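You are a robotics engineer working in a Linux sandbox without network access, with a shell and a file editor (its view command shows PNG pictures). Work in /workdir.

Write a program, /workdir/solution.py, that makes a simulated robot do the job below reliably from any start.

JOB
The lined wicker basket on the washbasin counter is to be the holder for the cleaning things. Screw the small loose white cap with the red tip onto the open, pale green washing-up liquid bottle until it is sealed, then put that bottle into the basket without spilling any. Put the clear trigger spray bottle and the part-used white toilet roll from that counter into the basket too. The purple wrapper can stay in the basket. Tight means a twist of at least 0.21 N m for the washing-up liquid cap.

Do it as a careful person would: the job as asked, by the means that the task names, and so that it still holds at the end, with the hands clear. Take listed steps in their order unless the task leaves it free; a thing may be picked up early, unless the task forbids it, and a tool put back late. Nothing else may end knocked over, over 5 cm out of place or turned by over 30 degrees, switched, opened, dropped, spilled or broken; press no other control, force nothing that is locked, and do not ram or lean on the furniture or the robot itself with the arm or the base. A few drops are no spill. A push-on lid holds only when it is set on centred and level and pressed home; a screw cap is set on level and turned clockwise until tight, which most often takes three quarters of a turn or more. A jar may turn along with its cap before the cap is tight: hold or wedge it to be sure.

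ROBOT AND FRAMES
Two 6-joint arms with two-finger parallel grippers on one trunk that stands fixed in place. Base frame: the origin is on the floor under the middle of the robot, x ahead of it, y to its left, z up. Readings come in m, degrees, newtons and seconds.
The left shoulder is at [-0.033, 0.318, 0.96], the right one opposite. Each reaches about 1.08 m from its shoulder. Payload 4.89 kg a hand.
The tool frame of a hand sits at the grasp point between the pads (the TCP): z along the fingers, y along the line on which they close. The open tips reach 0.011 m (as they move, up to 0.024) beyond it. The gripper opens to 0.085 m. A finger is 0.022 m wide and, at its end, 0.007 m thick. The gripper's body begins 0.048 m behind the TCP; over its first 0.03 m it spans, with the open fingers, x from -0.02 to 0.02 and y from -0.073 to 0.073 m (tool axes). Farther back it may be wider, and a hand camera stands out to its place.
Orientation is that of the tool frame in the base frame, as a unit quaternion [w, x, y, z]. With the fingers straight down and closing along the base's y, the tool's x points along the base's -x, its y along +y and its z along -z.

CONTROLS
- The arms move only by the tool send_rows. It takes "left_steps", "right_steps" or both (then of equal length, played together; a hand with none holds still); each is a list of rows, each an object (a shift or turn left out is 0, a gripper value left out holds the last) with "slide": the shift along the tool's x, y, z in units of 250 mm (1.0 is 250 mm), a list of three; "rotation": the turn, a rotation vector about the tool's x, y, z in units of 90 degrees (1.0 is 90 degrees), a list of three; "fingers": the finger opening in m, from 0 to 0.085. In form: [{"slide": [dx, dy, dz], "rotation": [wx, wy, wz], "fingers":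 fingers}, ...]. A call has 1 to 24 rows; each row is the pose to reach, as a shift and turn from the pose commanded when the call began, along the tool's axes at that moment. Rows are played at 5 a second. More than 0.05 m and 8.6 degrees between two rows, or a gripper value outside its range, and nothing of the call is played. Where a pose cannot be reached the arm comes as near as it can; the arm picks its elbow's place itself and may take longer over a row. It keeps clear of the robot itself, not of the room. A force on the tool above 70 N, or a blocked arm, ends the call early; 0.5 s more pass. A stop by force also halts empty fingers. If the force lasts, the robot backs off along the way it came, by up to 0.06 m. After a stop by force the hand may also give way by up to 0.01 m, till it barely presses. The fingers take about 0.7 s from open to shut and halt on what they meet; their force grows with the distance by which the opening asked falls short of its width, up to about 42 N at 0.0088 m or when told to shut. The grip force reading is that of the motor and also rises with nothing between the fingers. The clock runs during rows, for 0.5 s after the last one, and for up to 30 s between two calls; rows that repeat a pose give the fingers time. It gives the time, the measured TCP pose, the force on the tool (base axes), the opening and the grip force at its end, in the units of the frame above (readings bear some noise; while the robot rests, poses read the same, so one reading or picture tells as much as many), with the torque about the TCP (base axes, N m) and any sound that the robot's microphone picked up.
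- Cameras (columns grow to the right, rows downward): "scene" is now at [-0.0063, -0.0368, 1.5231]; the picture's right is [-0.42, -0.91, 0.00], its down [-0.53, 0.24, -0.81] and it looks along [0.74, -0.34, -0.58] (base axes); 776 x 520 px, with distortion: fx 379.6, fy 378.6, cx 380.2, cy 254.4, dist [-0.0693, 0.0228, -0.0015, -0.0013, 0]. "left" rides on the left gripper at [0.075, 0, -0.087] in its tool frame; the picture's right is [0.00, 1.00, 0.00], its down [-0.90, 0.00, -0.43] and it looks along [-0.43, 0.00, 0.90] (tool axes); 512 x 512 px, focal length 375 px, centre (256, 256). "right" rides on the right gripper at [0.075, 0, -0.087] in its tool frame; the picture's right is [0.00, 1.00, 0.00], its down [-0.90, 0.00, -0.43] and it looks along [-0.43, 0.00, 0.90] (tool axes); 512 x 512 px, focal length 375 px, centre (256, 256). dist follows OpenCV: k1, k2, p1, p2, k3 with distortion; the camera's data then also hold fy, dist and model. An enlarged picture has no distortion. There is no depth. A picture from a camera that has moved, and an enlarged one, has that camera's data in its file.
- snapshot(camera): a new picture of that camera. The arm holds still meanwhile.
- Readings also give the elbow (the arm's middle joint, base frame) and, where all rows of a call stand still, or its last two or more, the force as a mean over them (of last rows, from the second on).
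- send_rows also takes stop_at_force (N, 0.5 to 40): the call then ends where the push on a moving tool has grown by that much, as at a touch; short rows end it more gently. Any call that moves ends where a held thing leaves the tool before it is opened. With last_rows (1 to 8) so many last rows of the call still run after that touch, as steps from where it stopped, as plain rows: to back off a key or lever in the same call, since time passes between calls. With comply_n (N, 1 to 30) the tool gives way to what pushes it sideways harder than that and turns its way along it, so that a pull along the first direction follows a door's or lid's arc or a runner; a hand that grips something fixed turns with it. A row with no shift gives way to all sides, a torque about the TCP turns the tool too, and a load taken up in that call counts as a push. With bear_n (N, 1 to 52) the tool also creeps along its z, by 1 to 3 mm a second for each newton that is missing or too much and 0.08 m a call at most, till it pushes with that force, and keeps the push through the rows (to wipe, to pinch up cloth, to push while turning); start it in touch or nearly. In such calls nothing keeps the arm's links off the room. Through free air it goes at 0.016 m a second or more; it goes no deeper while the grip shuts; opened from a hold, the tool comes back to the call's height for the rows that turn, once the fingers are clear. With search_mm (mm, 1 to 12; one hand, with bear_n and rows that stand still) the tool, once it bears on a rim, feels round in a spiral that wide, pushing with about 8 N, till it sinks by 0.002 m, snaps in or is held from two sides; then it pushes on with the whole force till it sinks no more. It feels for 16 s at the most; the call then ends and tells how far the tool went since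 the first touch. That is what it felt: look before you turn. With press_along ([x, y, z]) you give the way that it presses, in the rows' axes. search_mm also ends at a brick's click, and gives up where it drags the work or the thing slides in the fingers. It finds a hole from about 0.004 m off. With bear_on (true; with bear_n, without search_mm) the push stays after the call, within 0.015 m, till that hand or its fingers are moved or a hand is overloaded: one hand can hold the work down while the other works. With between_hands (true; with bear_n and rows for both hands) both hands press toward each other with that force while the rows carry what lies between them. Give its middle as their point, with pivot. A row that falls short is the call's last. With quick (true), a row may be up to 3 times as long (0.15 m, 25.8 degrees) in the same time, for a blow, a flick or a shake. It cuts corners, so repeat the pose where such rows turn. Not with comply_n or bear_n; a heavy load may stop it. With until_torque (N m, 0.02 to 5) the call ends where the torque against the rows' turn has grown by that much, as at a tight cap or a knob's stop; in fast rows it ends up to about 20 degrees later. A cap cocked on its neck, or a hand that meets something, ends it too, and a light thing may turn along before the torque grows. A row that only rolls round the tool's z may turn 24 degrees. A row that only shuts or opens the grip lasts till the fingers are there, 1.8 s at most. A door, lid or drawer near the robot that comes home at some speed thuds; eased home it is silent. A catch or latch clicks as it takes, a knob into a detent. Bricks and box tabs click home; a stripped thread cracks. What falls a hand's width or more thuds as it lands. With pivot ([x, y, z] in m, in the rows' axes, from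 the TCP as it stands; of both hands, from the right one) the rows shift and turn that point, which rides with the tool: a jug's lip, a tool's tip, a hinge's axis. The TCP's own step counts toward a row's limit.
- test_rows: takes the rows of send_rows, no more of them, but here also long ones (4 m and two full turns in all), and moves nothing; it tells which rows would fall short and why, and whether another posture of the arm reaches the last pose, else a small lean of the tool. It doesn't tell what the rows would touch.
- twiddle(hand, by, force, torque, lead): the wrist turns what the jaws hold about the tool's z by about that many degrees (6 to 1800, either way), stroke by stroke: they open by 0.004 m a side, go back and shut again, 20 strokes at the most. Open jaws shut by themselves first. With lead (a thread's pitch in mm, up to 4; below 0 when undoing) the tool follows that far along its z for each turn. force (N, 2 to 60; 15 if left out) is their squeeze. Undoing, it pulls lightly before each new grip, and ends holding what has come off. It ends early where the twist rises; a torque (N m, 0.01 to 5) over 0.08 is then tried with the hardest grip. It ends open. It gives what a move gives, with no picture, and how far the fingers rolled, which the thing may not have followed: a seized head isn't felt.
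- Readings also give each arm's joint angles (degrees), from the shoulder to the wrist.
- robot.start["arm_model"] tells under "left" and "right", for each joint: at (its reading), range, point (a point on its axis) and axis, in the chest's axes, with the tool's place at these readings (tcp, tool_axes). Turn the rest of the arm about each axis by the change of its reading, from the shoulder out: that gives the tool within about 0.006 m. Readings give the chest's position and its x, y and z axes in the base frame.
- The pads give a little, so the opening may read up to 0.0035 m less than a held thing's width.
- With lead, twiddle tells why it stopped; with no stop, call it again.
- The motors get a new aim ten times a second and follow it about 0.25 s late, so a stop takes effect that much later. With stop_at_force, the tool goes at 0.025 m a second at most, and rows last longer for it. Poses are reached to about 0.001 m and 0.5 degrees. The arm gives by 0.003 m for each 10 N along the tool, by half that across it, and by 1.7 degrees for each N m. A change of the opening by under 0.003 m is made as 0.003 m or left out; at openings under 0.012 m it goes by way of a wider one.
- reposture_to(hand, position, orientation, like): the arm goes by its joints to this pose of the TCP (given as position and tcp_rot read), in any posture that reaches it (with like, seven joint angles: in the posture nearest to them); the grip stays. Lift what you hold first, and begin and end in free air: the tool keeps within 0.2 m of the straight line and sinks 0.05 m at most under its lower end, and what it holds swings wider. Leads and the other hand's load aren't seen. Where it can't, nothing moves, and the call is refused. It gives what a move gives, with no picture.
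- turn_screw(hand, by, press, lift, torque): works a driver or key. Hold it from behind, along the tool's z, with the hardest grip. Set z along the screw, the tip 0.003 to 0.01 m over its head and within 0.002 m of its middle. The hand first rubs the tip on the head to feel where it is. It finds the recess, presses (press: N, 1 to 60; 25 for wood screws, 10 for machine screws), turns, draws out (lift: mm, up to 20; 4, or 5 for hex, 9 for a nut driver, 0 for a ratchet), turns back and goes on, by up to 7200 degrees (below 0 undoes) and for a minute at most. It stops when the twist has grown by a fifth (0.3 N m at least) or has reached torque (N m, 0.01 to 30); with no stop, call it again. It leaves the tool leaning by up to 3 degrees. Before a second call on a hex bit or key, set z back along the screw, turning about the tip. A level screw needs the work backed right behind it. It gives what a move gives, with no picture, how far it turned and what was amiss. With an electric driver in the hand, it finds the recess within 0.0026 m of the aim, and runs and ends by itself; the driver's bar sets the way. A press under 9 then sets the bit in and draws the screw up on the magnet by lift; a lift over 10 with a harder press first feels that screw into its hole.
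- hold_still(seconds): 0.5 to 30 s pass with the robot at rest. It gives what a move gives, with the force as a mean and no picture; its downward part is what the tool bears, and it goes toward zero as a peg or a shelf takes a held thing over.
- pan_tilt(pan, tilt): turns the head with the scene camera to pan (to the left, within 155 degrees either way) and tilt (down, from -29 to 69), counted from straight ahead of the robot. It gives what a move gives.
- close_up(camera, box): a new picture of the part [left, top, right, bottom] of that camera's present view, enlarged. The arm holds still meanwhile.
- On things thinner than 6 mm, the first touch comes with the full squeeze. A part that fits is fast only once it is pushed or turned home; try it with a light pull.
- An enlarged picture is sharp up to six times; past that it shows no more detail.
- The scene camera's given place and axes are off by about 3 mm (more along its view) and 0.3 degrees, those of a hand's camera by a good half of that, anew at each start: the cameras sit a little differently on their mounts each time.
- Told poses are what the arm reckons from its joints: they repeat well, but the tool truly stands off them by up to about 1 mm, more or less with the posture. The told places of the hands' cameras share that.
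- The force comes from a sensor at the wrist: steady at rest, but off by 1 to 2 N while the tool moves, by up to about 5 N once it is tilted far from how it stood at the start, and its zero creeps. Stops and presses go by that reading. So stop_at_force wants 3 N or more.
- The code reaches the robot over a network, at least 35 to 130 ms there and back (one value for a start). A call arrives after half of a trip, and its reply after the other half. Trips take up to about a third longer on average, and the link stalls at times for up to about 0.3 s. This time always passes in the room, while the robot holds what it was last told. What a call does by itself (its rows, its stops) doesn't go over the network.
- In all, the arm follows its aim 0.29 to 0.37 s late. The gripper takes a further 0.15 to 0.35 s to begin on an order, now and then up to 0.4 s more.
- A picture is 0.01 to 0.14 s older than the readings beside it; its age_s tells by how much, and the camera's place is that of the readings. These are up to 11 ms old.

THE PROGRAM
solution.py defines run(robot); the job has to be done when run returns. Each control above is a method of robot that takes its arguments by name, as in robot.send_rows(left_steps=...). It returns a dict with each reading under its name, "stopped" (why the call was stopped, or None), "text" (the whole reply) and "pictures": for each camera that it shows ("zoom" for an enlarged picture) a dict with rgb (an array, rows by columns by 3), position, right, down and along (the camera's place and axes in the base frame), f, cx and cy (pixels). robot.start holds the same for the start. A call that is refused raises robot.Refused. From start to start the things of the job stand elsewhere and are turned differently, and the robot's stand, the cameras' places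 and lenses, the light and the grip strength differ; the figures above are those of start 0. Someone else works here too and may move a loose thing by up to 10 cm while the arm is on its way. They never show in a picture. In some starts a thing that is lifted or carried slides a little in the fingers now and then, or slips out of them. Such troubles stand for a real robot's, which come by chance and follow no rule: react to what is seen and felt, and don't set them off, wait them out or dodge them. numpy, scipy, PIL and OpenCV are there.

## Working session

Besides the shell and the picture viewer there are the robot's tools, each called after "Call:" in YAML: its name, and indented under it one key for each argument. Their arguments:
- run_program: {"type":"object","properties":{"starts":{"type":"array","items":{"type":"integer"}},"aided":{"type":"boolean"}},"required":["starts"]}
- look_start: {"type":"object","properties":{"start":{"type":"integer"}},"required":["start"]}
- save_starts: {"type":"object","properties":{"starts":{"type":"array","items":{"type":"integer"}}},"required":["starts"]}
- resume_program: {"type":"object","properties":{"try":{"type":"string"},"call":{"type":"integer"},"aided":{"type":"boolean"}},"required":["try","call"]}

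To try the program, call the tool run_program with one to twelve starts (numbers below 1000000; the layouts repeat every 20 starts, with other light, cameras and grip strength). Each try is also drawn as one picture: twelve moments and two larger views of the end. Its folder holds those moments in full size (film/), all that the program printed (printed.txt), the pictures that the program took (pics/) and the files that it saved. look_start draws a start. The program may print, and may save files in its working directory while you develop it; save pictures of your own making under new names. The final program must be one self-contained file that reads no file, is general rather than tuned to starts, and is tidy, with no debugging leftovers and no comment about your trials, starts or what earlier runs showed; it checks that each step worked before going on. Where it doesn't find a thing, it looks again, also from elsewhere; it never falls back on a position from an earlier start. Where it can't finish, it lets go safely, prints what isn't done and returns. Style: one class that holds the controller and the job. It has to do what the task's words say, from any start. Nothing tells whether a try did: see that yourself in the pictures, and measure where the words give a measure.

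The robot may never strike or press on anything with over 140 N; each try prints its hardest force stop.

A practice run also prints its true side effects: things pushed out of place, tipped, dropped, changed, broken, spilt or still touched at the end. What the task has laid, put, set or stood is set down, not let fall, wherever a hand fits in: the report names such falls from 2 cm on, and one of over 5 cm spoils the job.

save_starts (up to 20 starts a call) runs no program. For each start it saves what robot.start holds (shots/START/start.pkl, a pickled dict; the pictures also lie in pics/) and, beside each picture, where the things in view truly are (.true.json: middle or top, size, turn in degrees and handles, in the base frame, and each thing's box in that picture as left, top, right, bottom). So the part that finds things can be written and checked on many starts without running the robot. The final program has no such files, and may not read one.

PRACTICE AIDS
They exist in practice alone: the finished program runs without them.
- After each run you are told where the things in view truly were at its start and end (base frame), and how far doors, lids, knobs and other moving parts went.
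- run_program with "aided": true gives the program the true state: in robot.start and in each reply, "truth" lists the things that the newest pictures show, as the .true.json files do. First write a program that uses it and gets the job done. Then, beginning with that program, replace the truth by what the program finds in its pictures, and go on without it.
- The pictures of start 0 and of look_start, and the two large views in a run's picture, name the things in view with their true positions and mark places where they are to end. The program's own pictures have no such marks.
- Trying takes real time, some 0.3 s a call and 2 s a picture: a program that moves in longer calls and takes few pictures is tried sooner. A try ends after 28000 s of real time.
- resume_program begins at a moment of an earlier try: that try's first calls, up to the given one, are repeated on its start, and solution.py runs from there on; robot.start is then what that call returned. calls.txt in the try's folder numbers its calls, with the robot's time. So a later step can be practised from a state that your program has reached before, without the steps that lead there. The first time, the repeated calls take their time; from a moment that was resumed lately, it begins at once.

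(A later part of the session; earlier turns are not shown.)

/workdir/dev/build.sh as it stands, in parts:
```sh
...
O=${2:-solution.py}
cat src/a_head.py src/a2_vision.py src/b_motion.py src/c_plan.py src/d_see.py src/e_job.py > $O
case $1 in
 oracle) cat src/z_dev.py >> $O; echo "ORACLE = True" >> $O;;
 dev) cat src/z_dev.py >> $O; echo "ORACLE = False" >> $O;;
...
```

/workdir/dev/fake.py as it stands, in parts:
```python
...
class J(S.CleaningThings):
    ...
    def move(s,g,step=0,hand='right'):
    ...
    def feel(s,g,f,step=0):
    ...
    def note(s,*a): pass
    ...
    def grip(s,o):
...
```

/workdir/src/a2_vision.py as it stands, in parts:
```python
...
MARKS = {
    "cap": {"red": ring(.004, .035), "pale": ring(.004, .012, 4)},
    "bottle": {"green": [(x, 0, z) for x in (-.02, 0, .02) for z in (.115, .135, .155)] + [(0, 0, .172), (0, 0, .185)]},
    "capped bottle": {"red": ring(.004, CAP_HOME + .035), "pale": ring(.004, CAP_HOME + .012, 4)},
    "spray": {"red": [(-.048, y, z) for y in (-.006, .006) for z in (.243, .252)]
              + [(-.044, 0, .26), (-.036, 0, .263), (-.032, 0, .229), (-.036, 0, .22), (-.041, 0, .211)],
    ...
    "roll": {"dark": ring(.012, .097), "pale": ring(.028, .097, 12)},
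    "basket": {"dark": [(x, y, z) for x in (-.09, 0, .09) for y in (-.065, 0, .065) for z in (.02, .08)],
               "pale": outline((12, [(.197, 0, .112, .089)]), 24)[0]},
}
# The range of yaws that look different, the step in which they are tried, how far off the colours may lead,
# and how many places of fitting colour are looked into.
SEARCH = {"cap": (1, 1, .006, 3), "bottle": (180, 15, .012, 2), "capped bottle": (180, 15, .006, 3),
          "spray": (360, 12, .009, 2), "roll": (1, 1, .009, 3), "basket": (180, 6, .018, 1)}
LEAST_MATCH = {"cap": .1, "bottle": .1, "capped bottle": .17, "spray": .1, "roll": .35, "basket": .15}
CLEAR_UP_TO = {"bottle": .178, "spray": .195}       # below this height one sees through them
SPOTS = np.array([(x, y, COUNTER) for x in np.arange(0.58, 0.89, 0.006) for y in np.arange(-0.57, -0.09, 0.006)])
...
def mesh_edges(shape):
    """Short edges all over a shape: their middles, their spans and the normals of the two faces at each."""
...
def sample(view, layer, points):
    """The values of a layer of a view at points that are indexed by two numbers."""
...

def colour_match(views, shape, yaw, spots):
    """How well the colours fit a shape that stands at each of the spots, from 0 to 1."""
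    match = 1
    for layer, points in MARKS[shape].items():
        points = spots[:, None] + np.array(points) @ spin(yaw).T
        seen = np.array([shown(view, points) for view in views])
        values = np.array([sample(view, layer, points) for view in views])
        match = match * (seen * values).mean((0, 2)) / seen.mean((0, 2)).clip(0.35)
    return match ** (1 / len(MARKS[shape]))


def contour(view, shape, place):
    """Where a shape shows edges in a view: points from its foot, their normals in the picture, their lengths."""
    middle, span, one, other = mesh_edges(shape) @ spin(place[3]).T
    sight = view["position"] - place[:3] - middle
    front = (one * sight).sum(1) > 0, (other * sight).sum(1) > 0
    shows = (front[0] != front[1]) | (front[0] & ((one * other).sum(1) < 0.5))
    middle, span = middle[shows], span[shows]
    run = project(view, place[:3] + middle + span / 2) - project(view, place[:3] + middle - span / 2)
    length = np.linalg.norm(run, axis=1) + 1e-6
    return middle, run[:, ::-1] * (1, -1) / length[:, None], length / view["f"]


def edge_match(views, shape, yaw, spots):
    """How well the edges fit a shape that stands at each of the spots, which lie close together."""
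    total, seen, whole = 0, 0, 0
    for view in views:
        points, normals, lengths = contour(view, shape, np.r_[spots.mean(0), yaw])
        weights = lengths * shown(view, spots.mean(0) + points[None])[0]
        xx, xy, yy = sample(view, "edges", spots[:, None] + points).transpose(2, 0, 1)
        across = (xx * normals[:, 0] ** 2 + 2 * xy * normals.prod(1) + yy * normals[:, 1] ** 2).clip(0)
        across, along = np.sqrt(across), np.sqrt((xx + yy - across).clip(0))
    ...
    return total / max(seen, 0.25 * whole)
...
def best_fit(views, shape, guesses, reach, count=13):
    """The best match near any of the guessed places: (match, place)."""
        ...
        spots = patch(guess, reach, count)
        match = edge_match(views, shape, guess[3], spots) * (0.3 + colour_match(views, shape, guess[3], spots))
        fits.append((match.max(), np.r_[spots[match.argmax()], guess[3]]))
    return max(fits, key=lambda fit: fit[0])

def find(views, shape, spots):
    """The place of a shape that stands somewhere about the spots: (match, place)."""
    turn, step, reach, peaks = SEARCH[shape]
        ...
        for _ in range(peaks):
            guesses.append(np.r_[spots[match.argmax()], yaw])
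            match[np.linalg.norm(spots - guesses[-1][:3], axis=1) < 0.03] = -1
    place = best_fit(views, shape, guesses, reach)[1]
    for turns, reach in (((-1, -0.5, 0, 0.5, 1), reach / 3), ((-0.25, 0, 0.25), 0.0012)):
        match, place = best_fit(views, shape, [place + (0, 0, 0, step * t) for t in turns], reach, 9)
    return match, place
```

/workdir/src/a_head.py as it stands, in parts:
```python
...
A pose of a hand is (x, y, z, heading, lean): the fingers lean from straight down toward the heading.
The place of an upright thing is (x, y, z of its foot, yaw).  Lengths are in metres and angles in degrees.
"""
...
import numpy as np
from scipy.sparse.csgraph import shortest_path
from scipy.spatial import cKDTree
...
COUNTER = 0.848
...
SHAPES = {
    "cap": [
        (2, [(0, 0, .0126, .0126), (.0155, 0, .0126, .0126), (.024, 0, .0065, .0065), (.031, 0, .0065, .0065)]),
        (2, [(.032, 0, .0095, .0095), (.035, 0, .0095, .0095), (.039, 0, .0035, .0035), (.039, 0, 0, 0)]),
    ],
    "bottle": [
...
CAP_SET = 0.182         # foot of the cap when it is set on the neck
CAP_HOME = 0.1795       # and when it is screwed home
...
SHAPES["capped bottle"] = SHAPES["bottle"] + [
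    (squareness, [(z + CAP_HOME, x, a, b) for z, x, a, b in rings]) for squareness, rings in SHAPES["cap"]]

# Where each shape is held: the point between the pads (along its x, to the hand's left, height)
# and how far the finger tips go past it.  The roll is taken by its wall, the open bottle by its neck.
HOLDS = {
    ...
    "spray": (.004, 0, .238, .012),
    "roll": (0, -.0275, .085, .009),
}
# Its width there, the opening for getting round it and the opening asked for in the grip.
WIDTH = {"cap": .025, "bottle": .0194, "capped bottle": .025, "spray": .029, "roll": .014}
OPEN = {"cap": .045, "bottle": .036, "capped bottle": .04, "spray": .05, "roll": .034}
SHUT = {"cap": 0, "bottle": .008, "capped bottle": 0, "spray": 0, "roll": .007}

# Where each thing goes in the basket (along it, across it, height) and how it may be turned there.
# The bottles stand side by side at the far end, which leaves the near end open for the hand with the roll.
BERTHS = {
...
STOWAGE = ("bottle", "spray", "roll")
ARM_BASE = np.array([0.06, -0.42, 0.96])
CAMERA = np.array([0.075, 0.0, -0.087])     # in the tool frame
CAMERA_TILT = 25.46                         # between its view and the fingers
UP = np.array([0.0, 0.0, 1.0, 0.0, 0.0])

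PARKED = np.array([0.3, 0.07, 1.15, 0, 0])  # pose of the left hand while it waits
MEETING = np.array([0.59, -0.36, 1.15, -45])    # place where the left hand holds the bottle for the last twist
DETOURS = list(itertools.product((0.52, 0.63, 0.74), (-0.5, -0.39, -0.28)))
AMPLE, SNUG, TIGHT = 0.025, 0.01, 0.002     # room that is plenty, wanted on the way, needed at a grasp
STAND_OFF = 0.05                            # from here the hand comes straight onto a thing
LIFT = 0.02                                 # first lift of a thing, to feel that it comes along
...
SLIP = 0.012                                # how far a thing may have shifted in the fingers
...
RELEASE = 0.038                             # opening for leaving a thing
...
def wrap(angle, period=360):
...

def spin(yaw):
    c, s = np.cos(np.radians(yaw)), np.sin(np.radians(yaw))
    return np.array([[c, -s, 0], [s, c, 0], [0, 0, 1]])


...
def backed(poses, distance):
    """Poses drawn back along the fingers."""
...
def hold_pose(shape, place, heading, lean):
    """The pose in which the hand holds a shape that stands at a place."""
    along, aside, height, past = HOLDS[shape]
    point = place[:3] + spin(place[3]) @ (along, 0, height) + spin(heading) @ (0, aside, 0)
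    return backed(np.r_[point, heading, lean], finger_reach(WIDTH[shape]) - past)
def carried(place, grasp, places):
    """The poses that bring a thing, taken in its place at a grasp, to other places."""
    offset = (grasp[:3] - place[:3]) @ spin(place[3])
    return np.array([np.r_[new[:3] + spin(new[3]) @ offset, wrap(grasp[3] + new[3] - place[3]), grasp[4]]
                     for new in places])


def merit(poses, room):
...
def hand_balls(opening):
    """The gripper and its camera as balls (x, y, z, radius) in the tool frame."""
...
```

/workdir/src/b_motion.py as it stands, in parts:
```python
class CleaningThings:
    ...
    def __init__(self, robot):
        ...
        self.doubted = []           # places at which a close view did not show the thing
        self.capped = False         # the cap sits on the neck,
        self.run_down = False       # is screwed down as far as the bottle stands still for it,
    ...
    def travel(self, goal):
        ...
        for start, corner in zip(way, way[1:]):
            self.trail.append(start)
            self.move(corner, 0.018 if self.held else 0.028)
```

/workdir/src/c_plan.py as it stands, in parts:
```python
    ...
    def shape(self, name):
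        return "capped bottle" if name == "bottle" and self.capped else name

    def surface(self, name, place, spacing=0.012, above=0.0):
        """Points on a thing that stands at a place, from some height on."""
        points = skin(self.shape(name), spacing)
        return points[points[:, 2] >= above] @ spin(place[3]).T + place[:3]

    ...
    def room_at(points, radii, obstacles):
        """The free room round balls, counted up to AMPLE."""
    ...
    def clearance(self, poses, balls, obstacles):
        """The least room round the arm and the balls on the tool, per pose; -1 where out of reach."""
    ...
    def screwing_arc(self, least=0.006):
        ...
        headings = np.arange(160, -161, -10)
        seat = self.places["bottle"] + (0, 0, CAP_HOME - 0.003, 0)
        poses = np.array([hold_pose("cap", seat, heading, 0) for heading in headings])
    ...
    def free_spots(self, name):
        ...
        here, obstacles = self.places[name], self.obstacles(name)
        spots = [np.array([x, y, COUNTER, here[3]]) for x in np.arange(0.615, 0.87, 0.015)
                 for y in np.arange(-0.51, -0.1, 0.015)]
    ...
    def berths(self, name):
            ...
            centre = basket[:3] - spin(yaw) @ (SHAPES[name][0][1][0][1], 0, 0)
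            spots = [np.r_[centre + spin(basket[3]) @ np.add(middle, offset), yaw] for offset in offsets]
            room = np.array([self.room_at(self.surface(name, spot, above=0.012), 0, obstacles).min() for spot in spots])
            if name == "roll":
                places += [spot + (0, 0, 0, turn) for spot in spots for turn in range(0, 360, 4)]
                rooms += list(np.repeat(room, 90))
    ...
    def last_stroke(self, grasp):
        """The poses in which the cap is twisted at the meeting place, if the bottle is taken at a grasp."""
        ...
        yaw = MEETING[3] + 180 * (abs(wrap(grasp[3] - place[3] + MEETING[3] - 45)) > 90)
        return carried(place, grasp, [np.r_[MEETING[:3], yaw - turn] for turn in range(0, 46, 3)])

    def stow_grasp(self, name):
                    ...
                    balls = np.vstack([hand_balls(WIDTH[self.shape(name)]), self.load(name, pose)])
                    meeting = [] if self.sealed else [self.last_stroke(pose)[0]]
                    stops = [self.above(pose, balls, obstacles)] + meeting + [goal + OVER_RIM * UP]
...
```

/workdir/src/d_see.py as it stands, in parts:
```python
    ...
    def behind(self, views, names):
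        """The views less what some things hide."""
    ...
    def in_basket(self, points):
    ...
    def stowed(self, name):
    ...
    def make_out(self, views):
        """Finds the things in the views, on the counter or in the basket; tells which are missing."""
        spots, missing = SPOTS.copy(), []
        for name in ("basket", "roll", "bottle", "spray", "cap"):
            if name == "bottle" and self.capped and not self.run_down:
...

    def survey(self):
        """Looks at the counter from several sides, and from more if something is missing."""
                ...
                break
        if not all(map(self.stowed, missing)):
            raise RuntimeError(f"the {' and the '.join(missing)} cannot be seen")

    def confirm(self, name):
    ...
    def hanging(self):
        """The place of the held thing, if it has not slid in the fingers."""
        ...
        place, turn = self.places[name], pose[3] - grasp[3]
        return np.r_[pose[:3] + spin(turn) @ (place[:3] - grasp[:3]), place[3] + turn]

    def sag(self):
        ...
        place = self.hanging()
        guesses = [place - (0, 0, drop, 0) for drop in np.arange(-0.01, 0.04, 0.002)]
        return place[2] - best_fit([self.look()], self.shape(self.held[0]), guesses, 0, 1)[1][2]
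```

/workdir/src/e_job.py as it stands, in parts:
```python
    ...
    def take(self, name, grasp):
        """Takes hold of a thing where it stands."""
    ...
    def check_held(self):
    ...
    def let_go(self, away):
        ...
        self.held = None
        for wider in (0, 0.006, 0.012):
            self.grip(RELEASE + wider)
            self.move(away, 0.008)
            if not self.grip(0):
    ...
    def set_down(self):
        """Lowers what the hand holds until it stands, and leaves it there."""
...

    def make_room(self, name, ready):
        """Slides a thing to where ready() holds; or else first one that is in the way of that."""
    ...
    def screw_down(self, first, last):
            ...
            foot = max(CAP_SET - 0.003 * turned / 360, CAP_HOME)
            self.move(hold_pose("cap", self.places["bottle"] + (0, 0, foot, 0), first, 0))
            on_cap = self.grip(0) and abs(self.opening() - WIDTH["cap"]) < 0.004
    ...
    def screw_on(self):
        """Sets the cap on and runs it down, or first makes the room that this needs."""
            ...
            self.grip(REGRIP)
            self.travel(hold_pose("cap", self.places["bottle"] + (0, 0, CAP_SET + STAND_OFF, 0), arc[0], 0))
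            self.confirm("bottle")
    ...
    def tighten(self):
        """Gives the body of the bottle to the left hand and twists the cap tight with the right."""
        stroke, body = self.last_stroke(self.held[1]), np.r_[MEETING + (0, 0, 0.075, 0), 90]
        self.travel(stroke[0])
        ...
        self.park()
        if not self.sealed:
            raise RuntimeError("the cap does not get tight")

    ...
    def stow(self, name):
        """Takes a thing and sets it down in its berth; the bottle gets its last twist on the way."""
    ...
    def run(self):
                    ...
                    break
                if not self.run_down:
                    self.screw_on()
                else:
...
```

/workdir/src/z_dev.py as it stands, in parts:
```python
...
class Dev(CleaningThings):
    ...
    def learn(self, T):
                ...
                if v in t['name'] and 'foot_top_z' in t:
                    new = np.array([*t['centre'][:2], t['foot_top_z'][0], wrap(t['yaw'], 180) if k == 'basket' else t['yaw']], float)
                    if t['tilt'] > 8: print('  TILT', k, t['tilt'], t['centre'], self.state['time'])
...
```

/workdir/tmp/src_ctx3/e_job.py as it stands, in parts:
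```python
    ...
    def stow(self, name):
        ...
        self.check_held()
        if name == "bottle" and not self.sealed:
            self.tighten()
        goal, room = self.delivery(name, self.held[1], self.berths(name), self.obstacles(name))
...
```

Call:
resume_program:
  try: "040_start7259"
  call: 121
  aided: true

```text
start 7259: the program ran to its end; ended at 261 s after 19 calls; force stops 0; side effects: dish soap/cap is still touched; picture: runs/044_start7259/film.png
truly, at the start (base frame, m): washing-up liquid bottle middle [0.863, -0.377, 0.944], turned 55.0 degrees; lined wicker basket middle [0.707, -0.226, 0.948], turned 180.0 degrees; glass cleaner spray middle [0.757, -0.478, 0.978], turned 172.0 degrees; part-used toilet roll middle [0.615, -0.406, 0.896], turned 39.0 degrees; dark teal towel middle [0.494, 0.342, 1.288], its own corners [[0.611, 0.316, 0.894], [0.387, 0.371, 0.885], [0.362, 0.341, 1.284], [0.593, 0.292, 1.274]], 7% lying open
truly, at the end (base frame, m): washing-up liquid bottle middle [0.683, -0.344, 0.951], turned 76.0 degrees; lined wicker basket middle [0.708, -0.221, 0.948], turned 179.0 degrees; glass cleaner spray middle [0.757, -0.478, 0.978], turned 172.0 degrees; part-used toilet roll middle [0.615, -0.406, 0.896], turned 39.0 degrees; washing-up liquid cap middle [0.609, -0.341, 1.023], turned -63.0 degrees; purple toilet roll pack middle [0.71, -0.233, 0.901]; red spray trigger middle [0.796, -0.483, 1.068], turned to -0.0 degrees (shut 0.0, open 22.0); dark teal towel middle [0.494, 0.342, 1.288], its own corners [[0.611, 0.316, 0.894], [0.387, 0.371, 0.885], [0.362, 0.341, 1.284], [0.593, 0.292, 1.274]], 7% lying open
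truly, parts that move: left vanity door turns from 0 (shut) to 85 (open) degrees: 0 at the start, 0 to 0 on the way, 0 at the end; red spray trigger turns from 0 (shut) to 22 (open) degrees: -0 at the start, -0 to -0 on the way, -0 at the end
 [ 0.525  -0.3384  0.8992 -2.5073 69.9513] [3.4, 0.8, 0.5] [0.08, 0.35, -0.03] 0.0347 
False
at [ 0.5991 -0.3408  0.8725 -1.5958 70.0539] [3.7, 0.5, 0.6] [0.09, 0.38, 0.0] 0.0347 
    [0.708, -0.345, 0.871] 93 89.0
grip [ 0.5994 -0.3401  0.8725 -1.5958 70.0539] [3.8, 0.2, 0.4] [0.1, 0.37, 0.03] 0.0248 
    [0.708, -0.345, 0.871] 93 88.0
up [ 0.5991 -0.3412  0.8821 -2.0938 69.6332] [3.7, 0.5, -1.7] [0.11, 0.52, -0.02] 0.0248 
    [0.708, -0.347, 0.873] 89 87.0
up [ 0.5989 -0.3415  0.9029 -1.9704 70.3033] [3.6, 0.3, -2.0] [0.11, 0.47, 0.01] 0.0248 
    [0.707, -0.346, 0.883] 82 85.0
up [ 0.5999 -0.3407  0.932  -1.9721 69.9562] [3.8, 0.6, -1.6] [0.1, 0.54, -0.01] 0.0248 
    [0.705, -0.344, 0.897] 73 83.0
up [ 0.5987 -0.341   0.972  -2.1317 69.9568] [3.6, 0.7, -2.2] [0.07, 0.49, -0.09] 0.0248 
    [0.694, -0.344, 0.916] 58 79.0
up [ 0.6    -0.3411  1.0231 -1.9721 69.9562] [3.6, 0.7, -2.3] [0.09, 0.52, -0.03] 0.0248 
    [0.684, -0.344, 0.952] 46 76.0
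    [0.683, -0.344, 0.951] 46 76.0
```

```bash
cd /workdir && cp -r src tmp/src_ctx6 && python - <<'EOF'
import re
def sub(f, pairs):
    s=open(f).read()
    for a,b in pairs:
        assert s.count(a)==1,(f,a,s.count(a))
        s=s.replace(a,b)
    open(f,'w').write(s)

sub('src/a_head.py',[
('The place of an upright thing is (x, y, z of its foot, yaw).  Lengths are in metres and angles in degrees.',
 'The place of a thing is (x, y, z of its foot, yaw, tilt): a fallen thing is tilted about its own x.\nLengths are in metres and angles in degrees.'),
('from scipy.sparse.csgraph','from scipy.optimize import differential_evolution\nfrom scipy.sparse.csgraph'),
('''for squareness, rings in SHAPES["cap"]]
''','''for squareness, rings in SHAPES["cap"]]
SHAPES["fallen spray"], SHAPES["fallen roll"] = SHAPES["spray"], SHAPES["roll"]
'''),
('''# and how far the finger tips go past it.  The roll is taken by its wall, the open bottle by its neck.''',
 '''# and how far the finger tips go past it.  The roll is taken by its wall, the open bottle by its neck,
# the fallen spray by its collar and the fallen roll round its middle.'''),
('''    "roll": (0, -.0275, .085, .009),
''','''    "roll": (0, -.0275, .085, .009),
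    "fallen spray": (.004, 0, .204, .01),
    "fallen roll": (0, 0, .07, .012),
'''),
('"spray": .029, "roll": .014}','"spray": .029, "roll": .014,\n         "fallen spray": .031, "fallen roll": .067}'),
('"spray": .05, "roll": .034}','"spray": .05, "roll": .034,\n        "fallen spray": .046, "fallen roll": .085}'),
('"spray": 0, "roll": .007}','"spray": 0, "roll": .007,\n        "fallen spray": 0, "fallen roll": .056}'),
('''CAMERA = np.array([0.075, 0.0, -0.087])     # in the tool frame
CAMERA_TILT = 25.46                         # between its view and the fingers
''',''),
('MEETING = np.array([0.59, -0.36, 1.15, -45])    #','MEETING = np.array([0.59, -0.36, 1.15, -45, 0])     #'),
('''STAND_OFF = 0.05 ''','''AMONG_THINGS = 1.13                         # below this height the empty hand goes by feel
STAND_OFF = 0.05 '''),
('''def spin(yaw):
    c, s = np.cos(np.radians(yaw)), np.sin(np.radians(yaw))
    return np.array([[c, -s, 0], [s, c, 0], [0, 0, 1]])
''','''def spin(yaw, tilt=0):
    (c, ct), (s, st) = np.cos(np.radians((yaw, tilt))), np.sin(np.radians((yaw, tilt)))
    return np.array([[c, -s * ct, s * st], [s, c * ct, -c * st], [0, st, ct]])


def turned(place, yaw, pivot):
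    """A place turned about the upright through a point of the thing."""
    new = place + (0, 0, 0, yaw, 0)
    new[:3] += (spin(*place[3:]) - spin(*new[3:])) @ pivot
    return new


def foot_height(shape, tilt):
    """The height of the middle of a foot whose edge rests on the counter."""
    return COUNTER + SHAPES[shape][0][1][0][3] * np.abs(np.sin(np.radians(tilt)))
'''),
('point = place[:3] + spin(place[3]) @ (along','point = place[:3] + spin(*place[3:]) @ (along'),
('''    """The poses that bring a thing, taken in its place at a grasp, to other places."""
    offset = (grasp[:3] - place[:3]) @ spin(place[3])
    return np.array([np.r_[new[:3] + spin(new[3]) @ offset, wrap(grasp[3] + new[3] - place[3]), grasp[4]]
                     for new in places])
''','''    """The poses that bring a thing, taken in its place at a grasp, to other places.
    Its tilt can be changed only if the fingers close along its x."""
    offset, sense = (grasp[:3] - place[:3]) @ spin(*place[3:]), np.sin(np.radians(grasp[3] - place[3]))
    return np.array([np.r_[new[:3] + spin(*new[3:]) @ offset, wrap(grasp[3] + new[3] - place[3]),
                           grasp[4] + sense * (new[4] - place[4])] for new in places])
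'''),
('''        self.capped = False ''','''        self.fallen = None          # the name of a thing that has toppled
        self.capped = False '''),
])
sub('src/b_motion.py',[
('''            self.trail.append(start)
''','''            self.trail.append(start)
            if not self.held and corner[2] < AMONG_THINGS and self.feel(corner, 8):
                self.move(start)
                raise RuntimeError("the hand met something that was not there before")
'''),
])
sub('src/a2_vision.py',[
('''    "basket": {"dark"''','''    "fallen roll": {"pale": [(x, 0, z) for x in (-.024, 0, .024) for z in (.012, .036, .06, .085)]},
    "basket": {"dark"'''),
('''}
# The range of yaws''','''}
MARKS["fallen spray"] = MARKS["spray"]
# The range of yaws'''),
('"basket": (180, 6, .018, 1)}','"basket": (180, 6, .018, 1),\n          "fallen spray": (360, 12, .009, 1), "fallen roll": (180, 12, .012, 5)}'),
('"roll": .35, "basket": .15}','"roll": .35, "basket": .15,\n               "fallen spray": .1, "fallen roll": .3}'),
('def colour_match(views, shape, yaw, spots):','def colour_match(views, shape, angles, spots):'),
('np.array(points) @ spin(yaw).T','np.array(points) @ spin(*angles).T'),
('mesh_edges(shape) @ spin(place[3]).T','mesh_edges(shape) @ spin(*place[3:]).T'),
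('def edge_match(views, shape, yaw, spots):','def edge_match(views, shape, angles, spots):'),
('np.r_[spots.mean(0), yaw]','np.r_[spots.mean(0), angles]'),
('edge_match(views, shape, guess[3], spots) * (0.3 + colour_match(views, shape, guess[3], spots))','edge_match(views, shape, guess[3:], spots) * (0.3 + colour_match(views, shape, guess[3:], spots))'),
('np.r_[spots[match.argmax()], guess[3]]','np.r_[spots[match.argmax()], guess[3:]]'),
('def find(views, shape, spots):','def find(views, shape, spots, tilt=0):'),
('that stands somewhere about the spots','whose foot is somewhere about the spots'),
('colour_match(views, shape, yaw, spots)\n        for _','colour_match(views, shape, (yaw, tilt), spots)\n        for _'),
('np.r_[spots[match.argmax()], yaw]','np.r_[spots[match.argmax()], yaw, tilt]'),
('''    place = best_fit(views, shape, guesses, reach)[1]
''','''    place = best_fit(views, shape, guesses, reach)[1]
    pivot = (0, 0, np.mean(next(iter(MARKS[shape].values())), 0)[2])
'''),
('[place + (0, 0, 0, step * t) for t in turns], reach, 9)\n    return match, place\n',
'''[turned(place, step * t, pivot) for t in turns], reach, 9)
    return match, place


def find_fallen(views, shape):
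    """The place of a shape that lies on the counter or leans on something: (match, place).
    The height at which its red shows tells which tilts are worth trying."""
    def redness(tilt):
        height = foot_height(shape, tilt) + MARKS[shape]["red"][0][2] * np.cos(np.radians(tilt))
        return sum(sample(view, "red", SPOTS[None] + (0, 0, height - COUNTER)) for view in views).max()

    tilts = [90]
    if "red" in MARKS[shape]:
        tilts = np.outer(sorted(np.degrees(np.arccos(np.arange(-0.06, 1, 0.02))), key=redness)[-3:], (1, -1)).ravel()
    return max((find(views, shape, SPOTS + (0, 0, foot_height(shape, tilt) - COUNTER), tilt) for tilt in tilts),
               key=lambda fit: fit[0])
'''),
])
sub('src/c_plan.py',[
('''        return "capped bottle" if name == "bottle" and self.capped else name
''','''        if name == "bottle":
            return "capped bottle" if self.capped else name
        return "fallen " + name if name == self.fallen else name
'''),
('that stands at a place, from some height on','at a place, from some height on'),
('@ spin(place[3]).T + place[:3]','@ spin(*place[3:]).T + place[:3]'),
('self.places["bottle"] + (0, 0, CAP_HOME - 0.003, 0)','self.places["bottle"] + (CAP_HOME - 0.003) * UP'),
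('np.array([x, y, COUNTER, here[3]])','np.array([x, y, COUNTER, here[3], 0])'),
('np.add(middle, offset), yaw]','np.add(middle, offset), yaw, 0]'),
('spot + (0, 0, 0, turn)','spot + (0, 0, 0, turn, 0)'),
('np.r_[MEETING[:3], yaw - turn]','np.r_[MEETING[:3], yaw - turn, 0]'),
])
s=open('src/c_plan.py').read().rstrip('\n')+'\n'
s+='''
    def righting(self, name):
        """The poses that take a fallen thing and stand it up while its foot stays on the counter, or None.
        An optimiser picks the hand's lean at the end and a curved way for the foot and the yaw."""
        shape, place, obstacles = self.shape(name), self.places[name], self.obstacles(name)
        share, balls = np.linspace(0, 1, 13)[:, None], hand_balls(OPEN[shape])
        at_rest = self.room_at(self.surface(name, place, 0.02), 0, obstacles).min()
        wanted = np.linspace(min(at_rest, 0.004) - 0.002, SNUG, len(share))

        def rehearse(choice, side):
            lean, bend, end = choice[0], choice[1:4], choice[4:]
            way = np.tile(place, (len(share), 1))
            way[:, [0, 1, 3]] += share * (end - (*place[:2], 0)) + 4 * share * (1 - share) * bend
            way[:, 4] *= 1 - share[:, 0]
            way[:, 2] = foot_height(shape, way[:, 4]) + 0.005 * share[:, 0] ** 4
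            poses = carried(way[-1], hold_pose(shape, way[-1], way[-1, 3] + side, lean), way)
            hand = self.clearance(np.vstack([poses, backed(poses[[0, -1]], STAND_OFF + SLIP)]), balls, obstacles)
            load = self.room_at(np.array([self.surface(name, spot, 0.02) for spot in way]), 0, obstacles).min(1)
            barred = np.abs(poses[:, 3]).max() > 165 or self.in_basket(way[-1, :3]) or abs(lean) < LEAST_LEAN[name]
            return poses, np.r_[hand - TIGHT, load - wanted].clip(-0.03) - 0.02 * barred

        def cost(choice, side):
            return np.exp(-rehearse(choice, side)[1] / 0.004).sum() + np.sum((choice[1:4] / (0.1, 0.1, 60)) ** 2)

        bounds = [(-105, 105), (-0.06, 0.06), (-0.06, 0.06), (-40, 40), (0.615, 0.86), (-0.49, -0.11), (-100, 100)]
        plans = [rehearse(differential_evolution(cost, bounds, (side,), maxiter=30, popsize=8, polish=False).x, side)
                 for side in (90, -90)]
        poses, spare = max(plans, key=lambda plan: plan[1].min())
        print("  righting", name, place, spare.min().round(4), poses[0], poses[-1])  # DEV
        return poses if spare.min() > 0 else None
'''
open('src/c_plan.py','w').write(s)
sub('src/a_head.py',[('''
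# Where each thing goes in the basket''','''LEAST_LEAN = {"bottle": 0, "spray": 50, "roll": 0}      # between a fallen thing and the hand that takes it

# Where each thing goes in the basket''')])
sub('src/d_see.py',[
('''        """Finds the things in the views, on the counter or in the basket; tells which are missing."""
        spots, missing = SPOTS.copy(), []
''','''        """Finds the things that stand on the counter or in the basket; tells which are missing."""
        spots, missing, self.fallen = SPOTS.copy(), [], None
'''),
('''    def survey(self):''','''    def make_out_fallen(self, views, name):
        """Looks for a thing that may have toppled; tells whether it was found."""
        self.fallen = name
        match, place = find_fallen(self.behind(views, set(self.places) - {name}), self.shape(name))
        self.note(name, match, place)  # DEV
        if match > LEAST_MATCH[self.shape(name)]:
            self.places[name] = place
        return match > LEAST_MATCH[self.shape(name)]

    def survey(self):'''),
('''        if not all(map(self.stowed, missing)):
            raise RuntimeError(f"the {' and the '.join(missing)} cannot be seen")
''','''        missing = [name for name in missing if not self.stowed(name)]
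        if len(missing) == 1 and self.run_down and missing[0] in STOWAGE and self.make_out_fallen(views, missing[0]):
            return
        if missing:
            raise RuntimeError(f"the {' and the '.join(missing)} cannot be seen")
'''),
('place[3] + turn]','place[3] + turn, place[4]]'),
('place - (0, 0, drop, 0)','place - drop * UP'),
])
sub('src/e_job.py',[
('''        for wider in (0, 0.006, 0.012):
            self.grip(RELEASE + wider)
''','''        opening = OPEN[self.shape(name)] if name == self.fallen else RELEASE
        for wider in (0, 0.006, 0.012):
            self.grip(min(opening + wider, 0.085))
'''),
('''    def make_room(self''','''    def stand_up(self, name):
        """Stands a fallen thing on its foot again, or first stows another to make room for that."""
        poses = self.righting(name)
        if poses is None:
            others = [other for other in STOWAGE if other != name and not self.stowed(other)]
            if not others:
                raise RuntimeError(f"the hand has no room at the fallen {name}")
            return self.stow(others[0])
        self.take(name, poses[0])
        for pose in poses[1:] + (self.held[1] - poses[0]) * (1, 1, 0, 0, 0):
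            self.trail.append(self.pose())
            if self.feel(pose, 8):
                raise RuntimeError(f"the {name} was held up as it rose")
            self.check_held()
        self.places[name], self.held = self.hanging() * (1, 1, 0, 1, 0) + COUNTER * UP, (name, self.pose())
        self.set_down()

    def make_room(self'''),
('self.places["bottle"] + (0, 0, foot, 0)','self.places["bottle"] + foot * UP'),
('self.places["bottle"] + (0, 0, CAP_SET + STAND_OFF, 0)','self.places["bottle"] + (CAP_SET + STAND_OFF) * UP'),
('np.r_[MEETING + (0, 0, 0.075, 0), 90]','MEETING + (0, 0, 0.075, 0, 90)'),
('''        if not self.sealed:
            self.tighten()''','''        if name == "bottle" and not self.sealed:
            self.tighten()'''),
('''                if not self.run_down:
                    self.screw_on()''','''                if self.fallen:
                    self.stand_up(self.fallen)
                elif not self.run_down:
                    self.screw_on()'''),
])
sub('src/c_plan.py',[('meeting = [] if self.sealed else [self.last_stroke(pose)[0]]','meeting = [self.last_stroke(pose)[0]] if name == "bottle" and not self.sealed else []')])
EOF
head -c 300 src/c_plan.py; tail -3 src/b_motion.py | cat -A | cut -c1-80; head -3 src/d_see.py | cat -A | cut -c1-80; cat dev/fake.py
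```

```text
    # ------------------------------------------------------------------ planning

    def shape(self, name):
        return "capped bottle" if name == "bottle" and self.capped else name

    def surface(self, name, place, spacing=0.012, above=0.0):
        """Points on a thing that stands at a plac            self.trail.append(start)$
            self.move(corner, 0.018 if self.held else 0.028)$
$
$
    # ------------------------------------------------------------------ seeing$
$
"""kinematic stand-in for the robot, to try the planning offline"""
import sys,time,numpy as np
sys.path.insert(0,'/workdir/dev'); sys.path.insert(0,'/workdir/tmp')
import sol as S
from layouts import layout
np.set_printoptions(precision=3,suppress=True,linewidth=160)
class J(S.CleaningThings):
    def __init__(s,places):
        class R:
            start={'right_grip_width':.085,'right_grasp_force':0,'right_ft_force':0,'time':0}
            class Refused(Exception): pass
        super().__init__(R); s.places=places; s.p=np.array([0.3965,-0.396,1.28,0,0.]); s.log=[]
    def pose(s,hand='right'): return s.p.copy()
    def move(s,g,step=0,hand='right'):
        if hand=='right': s.p=np.array(g,float)
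    def park(s): pass
    def play(s,poses,**k): s.p=np.array(poses[-1])
    def confirm(s,n): return np.zeros(5)
    def feel(s,g,f,step=0):
        s.p=np.array(g,float)
        if s.held and s.held[0]=='cap': s.p[2]+=.005; return True
        if s.held: s.p[2]+=S.SLIP if f==3 else S.SLIP; return True
        return False
    def tap(s,p):
        s.p=p+.003*S.UP; s.w=getattr(s,'w',0)+2; return np.ones(2)*s.w
    def lift(s):
        super().lift(); s.log[-1]+=' up%.0f'%(100*(s.p-s.held[1])[2])
    def note(s,*a): pass
    def sag(s): return 0
    def gripping(s,hand='right'): return True
    def grip(s,o):
        s.state['right_grip_width']=o; return False
    def take(s,name,grasp):
        hold=s.shape(name)
        s.grip(S.OPEN[hold]); s.travel(S.backed(grasp,S.STAND_OFF)); s.p=grasp.copy(); s.grip(S.WIDTH[hold]); s.held=name,grasp.copy(); s.trail=[]
        s.log.append('%s h%d l%d r%.0f'%(hold[:8],grasp[3],grasp[4],1000*s.grasp_room(name,grasp[None],s.obstacles(name))[0]))
    def let_go(s,away):
        n=s.held[0]; p=s.p.copy(); super().let_go(away); s.log[-1]+='>h%d r%.0f'%(s.p[3],1000*s.clearance(p,s.balls(),s.obstacles(n))[0])
        if s.stowed(n): s.places[n][2]=S.COUNTER+.011
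        else: s.log[-1]+=' at %s'%s.places[n][:2]
    def survey(s):
        for p in S.VIEWPOINTS[0]: s.travel(np.array(p,float))
    def screw_down(s,a,b):
        s.log.append('arc %d..%d'%(a,b)); s.run_down=True; s.grip(.04); s.p=S.backed(s.p,.05)
    def tighten(s):
        stroke=s.last_stroke(s.held[1])
        s.travel(stroke[0]); s.sealed=True; s.log[-1]+=' m%d%s'%(stroke[0,3],'' if S.arm_balls(stroke)[2].all() else '!')
def places_of(n):
    T=layout(n); P={k:np.array([*t['centre'][:2],S.COUNTER,t['yaw']],float) for k,t in T.items() if k!='trigger'}
    P['basket'][3]=S.wrap(P['basket'][3],180); P['cap']=np.array([.62,-.48,S.COUNTER,0]); return P
def trial(P,tag):
    j=J(P); t=time.time(); out=[]
    S.print=lambda *a,**k: out.append(' '.join(map(str,a))) if 'Trouble:' in str(a[0]) else None
    j.run(); print(tag,'%.0fs'%(time.time()-t),'OK' if not j.undone() else 'FAIL',' | '.join(j.log[:9]),set(out) or '',flush=True)
if __name__=='__main__':
    for n in map(int,sys.argv[1:]): trial(places_of(n),n)Traceback (most recent call last):
  File "<stdin>", line 9, in <module>
  File "<stdin>", line 5, in sub
AssertionError: ('src/a_head.py', '        self.capped = False ', 0)
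```

```bash
cd /workdir && diff -r src tmp/src_ctx6 && echo unchanged; ls -t /tmp/bash_jobs.$UID/ | head -3; ls /tmp/bash_jobs.$UID/$(ls -t /tmp/bash_jobs.$UID/ | sed -n 2p)
```

```text
unchanged
daa6666ec0a9
daa6666ec0a9
```

```bash
cd /workdir && cat > dev/sub.py <<'EOF'
def sub(f, pairs):
    s=open(f).read()
    for a,b in pairs:
        if s.count(a)!=1:
            print('!! SKIPPED',f,s.count(a),repr(a[:90])); continue
        s=s.replace(a,b)
    open(f,'w').write(s)
EOF
cat > tmp/ed1.py <<'EOF'
import sys; sys.path.insert(0,'dev')
from sub import sub
sub('src/a_head.py',[
('The place of an upright thing is (x, y, z of its foot, yaw).  Lengths are in metres and angles in degrees.',
 'The place of a thing is (x, y, z of its foot, yaw, tilt): a fallen thing is tilted about its own x.\nLengths are in metres and angles in degrees.'),
('from scipy.sparse.csgraph','from scipy.optimize import differential_evolution\nfrom scipy.sparse.csgraph'),
('''for squareness, rings in SHAPES["cap"]]
''','''for squareness, rings in SHAPES["cap"]]
SHAPES["fallen spray"], SHAPES["fallen roll"] = SHAPES["spray"], SHAPES["roll"]
'''),
('''The roll is taken by its wall, the open bottle by its neck.''',
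 '''The roll is taken by its wall, the open bottle by its neck,
# the fallen spray by its collar and the fallen roll round its middle.'''),
('''    "roll": (0, -.0275, .085, .009),
''','''    "roll": (0, -.0275, .085, .009),
    "fallen spray": (.004, 0, .204, .01),
    "fallen roll": (0, 0, .07, .012),
'''),
('"spray": .029, "roll": .014}','"spray": .029, "roll": .014,\n         "fallen spray": .031, "fallen roll": .067}'),
('"spray": .05, "roll": .034}','"spray": .05, "roll": .034,\n        "fallen spray": .046, "fallen roll": .085}'),
('"spray": 0, "roll": .007}','"spray": 0, "roll": .007,\n        "fallen spray": 0, "fallen roll": .056}'),
('''CAMERA = np.array([0.075, 0.0, -0.087])     # in the tool frame
CAMERA_TILT = 25.46                         # between its view and the fingers
''',''),
('MEETING = np.array([0.59, -0.36, 1.15, -45])    #','MEETING = np.array([0.59, -0.36, 1.15, -45, 0])     #'),
('''STAND_OFF = 0.05 ''','''AMONG_THINGS = 1.13                         # below this height the empty hand goes by feel
STAND_OFF = 0.05 '''),
('''def spin(yaw):
    c, s = np.cos(np.radians(yaw)), np.sin(np.radians(yaw))
    return np.array([[c, -s, 0], [s, c, 0], [0, 0, 1]])
''','''def spin(yaw, tilt=0):
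    (c, ct), (s, st) = np.cos(np.radians((yaw, tilt))), np.sin(np.radians((yaw, tilt)))
    return np.array([[c, -s * ct, s * st], [s, c * ct, -c * st], [0, st, ct]])


def turned(place, yaw, pivot):
    """A place turned about the upright through a point of the thing."""
    new = place + (0, 0, 0, yaw, 0)
    new[:3] += (spin(*place[3:]) - spin(*new[3:])) @ pivot
    return new


def foot_height(shape, tilt):
    """The height of the middle of a foot whose edge rests on the counter."""
    return COUNTER + SHAPES[shape][0][1][0][3] * np.abs(np.sin(np.radians(tilt)))
'''),
('point = place[:3] + spin(place[3]) @ (along','point = place[:3] + spin(*place[3:]) @ (along'),
('''    """The poses that bring a thing, taken in its place at a grasp, to other places."""
    offset = (grasp[:3] - place[:3]) @ spin(place[3])
    return np.array([np.r_[new[:3] + spin(new[3]) @ offset, wrap(grasp[3] + new[3] - place[3]), grasp[4]]
                     for new in places])
''','''    """The poses that bring a thing, taken in its place at a grasp, to other places.
    Its tilt can be changed only if the fingers close along its x."""
    offset, sense = (grasp[:3] - place[:3]) @ spin(*place[3:]), np.sin(np.radians(grasp[3] - place[3]))
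    return np.array([np.r_[new[:3] + spin(*new[3:]) @ offset, wrap(grasp[3] + new[3] - place[3]),
                           grasp[4] + sense * (new[4] - place[4])] for new in places])
'''),
('''
# Where each thing goes in the basket''','''LEAST_LEAN = {"bottle": 0, "spray": 50, "roll": 0}      # between a fallen thing and the hand that takes it

# Where each thing goes in the basket'''),
])
sub('src/b_motion.py',[
('''        self.capped = False ''','''        self.fallen = None          # the name of a thing that has toppled
        self.capped = False '''),
('''            self.trail.append(start)
''','''            self.trail.append(start)
            if not self.held and corner[2] < AMONG_THINGS and self.feel(corner, 8):
                self.move(start)
                raise RuntimeError("the hand met something that was not there before")
'''),
])
sub('src/a2_vision.py',[
('''    "basket": {"dark"''','''    "fallen roll": {"pale": [(x, 0, z) for x in (-.024, 0, .024) for z in (.012, .036, .06, .085)]},
    "basket": {"dark"'''),
('''}
# The range of yaws''','''}
MARKS["fallen spray"] = MARKS["spray"]
# The range of yaws'''),
('"basket": (180, 6, .018, 1)}','"basket": (180, 6, .018, 1),\n          "fallen spray": (360, 12, .009, 1), "fallen roll": (180, 12, .012, 5)}'),
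('"roll": .35, "basket": .15}','"roll": .35, "basket": .15,\n               "fallen spray": .1, "fallen roll": .3}'),
('def colour_match(views, shape, yaw, spots):','def colour_match(views, shape, angles, spots):'),
('np.array(points) @ spin(yaw).T','np.array(points) @ spin(*angles).T'),
('mesh_edges(shape) @ spin(place[3]).T','mesh_edges(shape) @ spin(*place[3:]).T'),
('def edge_match(views, shape, yaw, spots):','def edge_match(views, shape, angles, spots):'),
('np.r_[spots.mean(0), yaw]','np.r_[spots.mean(0), angles]'),
('edge_match(views, shape, guess[3], spots) * (0.3 + colour_match(views, shape, guess[3], spots))','edge_match(views, shape, guess[3:], spots) * (0.3 + colour_match(views, shape, guess[3:], spots))'),
('np.r_[spots[match.argmax()], guess[3]]','np.r_[spots[match.argmax()], guess[3:]]'),
('def find(views, shape, spots):','def find(views, shape, spots, tilt=0):'),
('that stands somewhere about the spots','whose foot is somewhere about the spots'),
('colour_match(views, shape, yaw, spots)\n        for _','colour_match(views, shape, (yaw, tilt), spots)\n        for _'),
('np.r_[spots[match.argmax()], yaw]','np.r_[spots[match.argmax()], yaw, tilt]'),
('''    place = best_fit(views, shape, guesses, reach)[1]
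''','''    place = best_fit(views, shape, guesses, reach)[1]
    pivot = (0, 0, np.mean(next(iter(MARKS[shape].values())), 0)[2])
'''),
('[place + (0, 0, 0, step * t) for t in turns], reach, 9)\n    return match, place\n',
'''[turned(place, step * t, pivot) for t in turns], reach, 9)
    return match, place


def find_fallen(views, shape):
    """The place of a shape that lies on the counter or leans on something: (match, place).
    The height at which its red shows tells which tilts are worth trying."""
    def redness(tilt):
        height = foot_height(shape, tilt) + MARKS[shape]["red"][0][2] * np.cos(np.radians(tilt))
        return sum(sample(view, "red", SPOTS[None] + (0, 0, height - COUNTER)) for view in views).max()

    tilts = [90]
    if "red" in MARKS[shape]:
        tilts = np.outer(sorted(np.degrees(np.arccos(np.arange(-0.06, 1, 0.02))), key=redness)[-3:], (1, -1)).ravel()
    return max((find(views, shape, SPOTS + (0, 0, foot_height(shape, tilt) - COUNTER), tilt) for tilt in tilts),
               key=lambda fit: fit[0])
'''),
])
sub('src/c_plan.py',[
('''        return "capped bottle" if name == "bottle" and self.capped else name
''','''        if name == "bottle":
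            return "capped bottle" if self.capped else name
        return "fallen " + name if name == self.fallen else name
'''),
('that stands at a place, from some height on','at a place, from some height on'),
('@ spin(place[3]).T + place[:3]','@ spin(*place[3:]).T + place[:3]'),
('self.places["bottle"] + (0, 0, CAP_HOME - 0.003, 0)','self.places["bottle"] + (CAP_HOME - 0.003) * UP'),
('np.array([x, y, COUNTER, here[3]])','np.array([x, y, COUNTER, here[3], 0])'),
('np.add(middle, offset), yaw]','np.add(middle, offset), yaw, 0]'),
('spot + (0, 0, 0, turn)','spot + (0, 0, 0, turn, 0)'),
('np.r_[MEETING[:3], yaw - turn]','np.r_[MEETING[:3], yaw - turn, 0]'),
('meeting = [] if self.sealed else [self.last_stroke(pose)[0]]','meeting = [self.last_stroke(pose)[0]] if name == "bottle" and not self.sealed else []'),
])
s=open('src/c_plan.py').read().rstrip('\n')+'\n'
s+='''
    def righting(self, name):
        """The poses that take a fallen thing and stand it up while its foot stays on the counter, or None.
        An optimiser picks the hand's lean at the end and a curved way for the foot and the yaw."""
        shape, place, obstacles = self.shape(name), self.places[name], self.obstacles(name)
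        share, balls = np.linspace(0, 1, 13)[:, None], hand_balls(OPEN[shape])
        at_rest = self.room_at(self.surface(name, place, 0.02), 0, obstacles).min()
        wanted = np.linspace(min(at_rest, 0.004) - 0.002, SNUG, len(share))

        def rehearse(choice, side):
            lean, bend, end = choice[0], choice[1:4], choice[4:]
            way = np.tile(place, (len(share), 1))
            way[:, [0, 1, 3]] += share * (end - (*place[:2], 0)) + 4 * share * (1 - share) * bend
            way[:, 4] *= 1 - share[:, 0]
            way[:, 2] = foot_height(shape, way[:, 4]) + 0.005 * share[:, 0] ** 4
            poses = carried(way[-1], hold_pose(shape, way[-1], way[-1, 3] + side, lean), way)
            hand = self.clearance(np.vstack([poses, backed(poses[[0, -1]], STAND_OFF + SLIP)]), balls, obstacles)
            load = self.room_at(np.array([self.surface(name, spot, 0.02) for spot in way]), 0, obstacles).min(1)
            barred = np.abs(poses[:, 3]).max() > 165 or self.in_basket(way[-1, :3]) or abs(lean) < LEAST_LEAN[name]
            return poses, np.r_[hand - TIGHT, load - wanted].clip(-0.03) - 0.02 * barred

        def cost(choice, side):
            return np.exp(-rehearse(choice, side)[1] / 0.004).sum() + np.sum((choice[1:4] / (0.1, 0.1, 60)) ** 2)

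        bounds = [(-105, 105), (-0.06, 0.06), (-0.06, 0.06), (-40, 40), (0.615, 0.86), (-0.49, -0.11), (-100, 100)]
        plans = [rehearse(differential_evolution(cost, bounds, (side,), maxiter=30, popsize=8, polish=False).x, side)
                 for side in (90, -90)]
        poses, spare = max(plans, key=lambda plan: plan[1].min())
        print("  righting", name, place, spare.min().round(4), poses[0], poses[-1])  # DEV
        return poses if spare.min() > 0 else None

'''
open('src/c_plan.py','w').write(s)
sub('src/d_see.py',[
('''        """Finds the things in the views, on the counter or in the basket; tells which are missing."""
        spots, missing = SPOTS.copy(), []
''','''        """Finds the things that stand on the counter or in the basket; tells which are missing."""
        spots, missing, self.fallen = SPOTS.copy(), [], None
'''),
('''    def survey(self):''','''    def make_out_fallen(self, views, name):
        """Looks for a thing that may have toppled; tells whether it was found."""
        self.fallen = name
        match, place = find_fallen(self.behind(views, set(self.places) - {name}), self.shape(name))
        self.note(name, match, place)  # DEV
        if match > LEAST_MATCH[self.shape(name)]:
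            self.places[name] = place
        return match > LEAST_MATCH[self.shape(name)]

    def survey(self):'''),
('''        if not all(map(self.stowed, missing)):
            raise RuntimeError(f"the {' and the '.join(missing)} cannot be seen")
''','''        missing = [name for name in missing if not self.stowed(name)]
        if len(missing) == 1 and self.run_down and missing[0] in STOWAGE and self.make_out_fallen(views, missing[0]):
            return
        if missing:
            raise RuntimeError(f"the {' and the '.join(missing)} cannot be seen")
'''),
('place[3] + turn]','place[3] + turn, place[4]]'),
('place - (0, 0, drop, 0)','place - drop * UP'),
])
s=open('src/d_see.py').read().lstrip('\n'); open('src/d_see.py','w').write(s)
sub('src/e_job.py',[
('''        for wider in (0, 0.006, 0.012):
            self.grip(RELEASE + wider)
''','''        opening = OPEN[self.shape(name)] if name == self.fallen else RELEASE
        for wider in (0, 0.006, 0.012):
            self.grip(min(opening + wider, 0.085))
'''),
('''    def make_room(self''','''    def stand_up(self, name):
        """Stands a fallen thing on its foot again, or first stows another to make room for that."""
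        poses = self.righting(name)
        if poses is None:
            others = [other for other in STOWAGE if other != name and not self.stowed(other)]
            if not others:
                raise RuntimeError(f"the hand has no room at the fallen {name}")
            return self.stow(others[0])
        self.take(name, poses[0])
        for pose in poses[1:] + (self.held[1] - poses[0]) * (1, 1, 0, 0, 0):
            self.trail.append(self.pose())
            if self.feel(pose, 8):
                raise RuntimeError(f"the {name} was held up as it rose")
            self.check_held()
        self.places[name], self.held = self.hanging() * (1, 1, 0, 1, 0) + COUNTER * UP, (name, self.pose())
        self.set_down()

    def make_room(self'''),
('self.places["bottle"] + (0, 0, foot, 0)','self.places["bottle"] + foot * UP'),
('self.places["bottle"] + (0, 0, CAP_SET + STAND_OFF, 0)','self.places["bottle"] + (CAP_SET + STAND_OFF) * UP'),
('np.r_[MEETING + (0, 0, 0.075, 0), 90]','MEETING + (0, 0, 0.075, 0, 90)'),
('''        if not self.sealed:
            self.tighten()''','''        if name == "bottle" and not self.sealed:
            self.tighten()'''),
('''                if not self.run_down:
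                    self.screw_on()''','''                if self.fallen:
                    self.stand_up(self.fallen)
                elif not self.run_down:
                    self.screw_on()'''),
])
sub('src/z_dev.py',[("if k == 'basket' else t['yaw']], float)","if k == 'basket' else t['yaw'], 0], float)")])
sub('dev/fake.py',[("S.COUNTER,t['yaw']]","S.COUNTER,t['yaw'],0]"),("-.48,S.COUNTER,0]","-.48,S.COUNTER,0,0]")])
EOF
python tmp/ed1.py; dev/build.sh dev tmp/sol.py && nproc && python dev/fake.py 0 1 17; ls runs/040_start7259/pics | head -8; cat runs/040_start7259/pics/$(ls runs/040_start7259/pics | grep json | head -1); cat dev/data.py | head -40
```

```text
2
0 9s OK cap h-10 l0 r16 up22 | arc 50..-40 | capped b h20 l20 r22 up23 m105>h-20 r15 | spray h5 l30 r25 up23>h8 r25 | roll h40 l5 r16 up23>h-5 r5 
1 49s OK spray h75 l0 r25>h75 r25 at [ 0.75 -0.39] | bottle h20 l20 r9>h20 r11 at [ 0.825 -0.45 ] | cap h100 l0 r18 up22 | arc 50..-40 | capped b h-10 l30 r10 up23 m33>h78 r19 | spray h75 l40 r12 up23>h0 r25 | roll h0 l5 r25 up23>h-5 r5 
17 8s OK cap h130 l0 r12 up22 | arc 110..20 | capped b h-50 l20 r19 up23 m35>h-9 r25 | spray h14 l50 r25 up23>h99 r25 | roll h0 l0 r25 up22>h-20 r4 
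000_left.json
000_left.png
000_right.json
000_right.png
000_scene.json
000_scene.png
004_right.json
004_right.png
{"position": [0.3108, -0.0496, 1.3469], "right": [-0.0001, 1.0, 0.0006], "down": [0.9027, -0.0003, 0.4305], "along": [0.4305, 0.0005, -0.9027], "f": 374.7, "cx": 256.0, "cy": 256.0, "age_s": 0.052}import sys,glob,pickle,numpy as np,cv2
sys.path.insert(0,'/workdir/dev'); sys.path.insert(0,'/workdir/tmp')
from util import *
KEYS=dict(bottle='liquid bottle',spray='glass cleaner',roll='part-used',basket='wicker',cap='liquid cap')
def truth_of(entries):
    P={}
    for l in entries:
        for t in l['truth'] or []:
            for k,v in KEYS.items():
                if v in t['name'] and 'foot_top_z' in t: P[k]=np.array([*t['centre'][:2],t['foot_top_z'][0],t['yaw']],float)
    return P
def surveys():
    for d in sorted(glob.glob('/workdir/runs/012_*')):
        L=load(d); P=truth_of(L); P.setdefault('cap',np.array([.62,-.48,.848,0]))
        yield d.split('start')[-1],[l['pic'] for l in L if l['tag']=='survey'],[l['pic'] for l in L if l['tag']=='neck'],P
```

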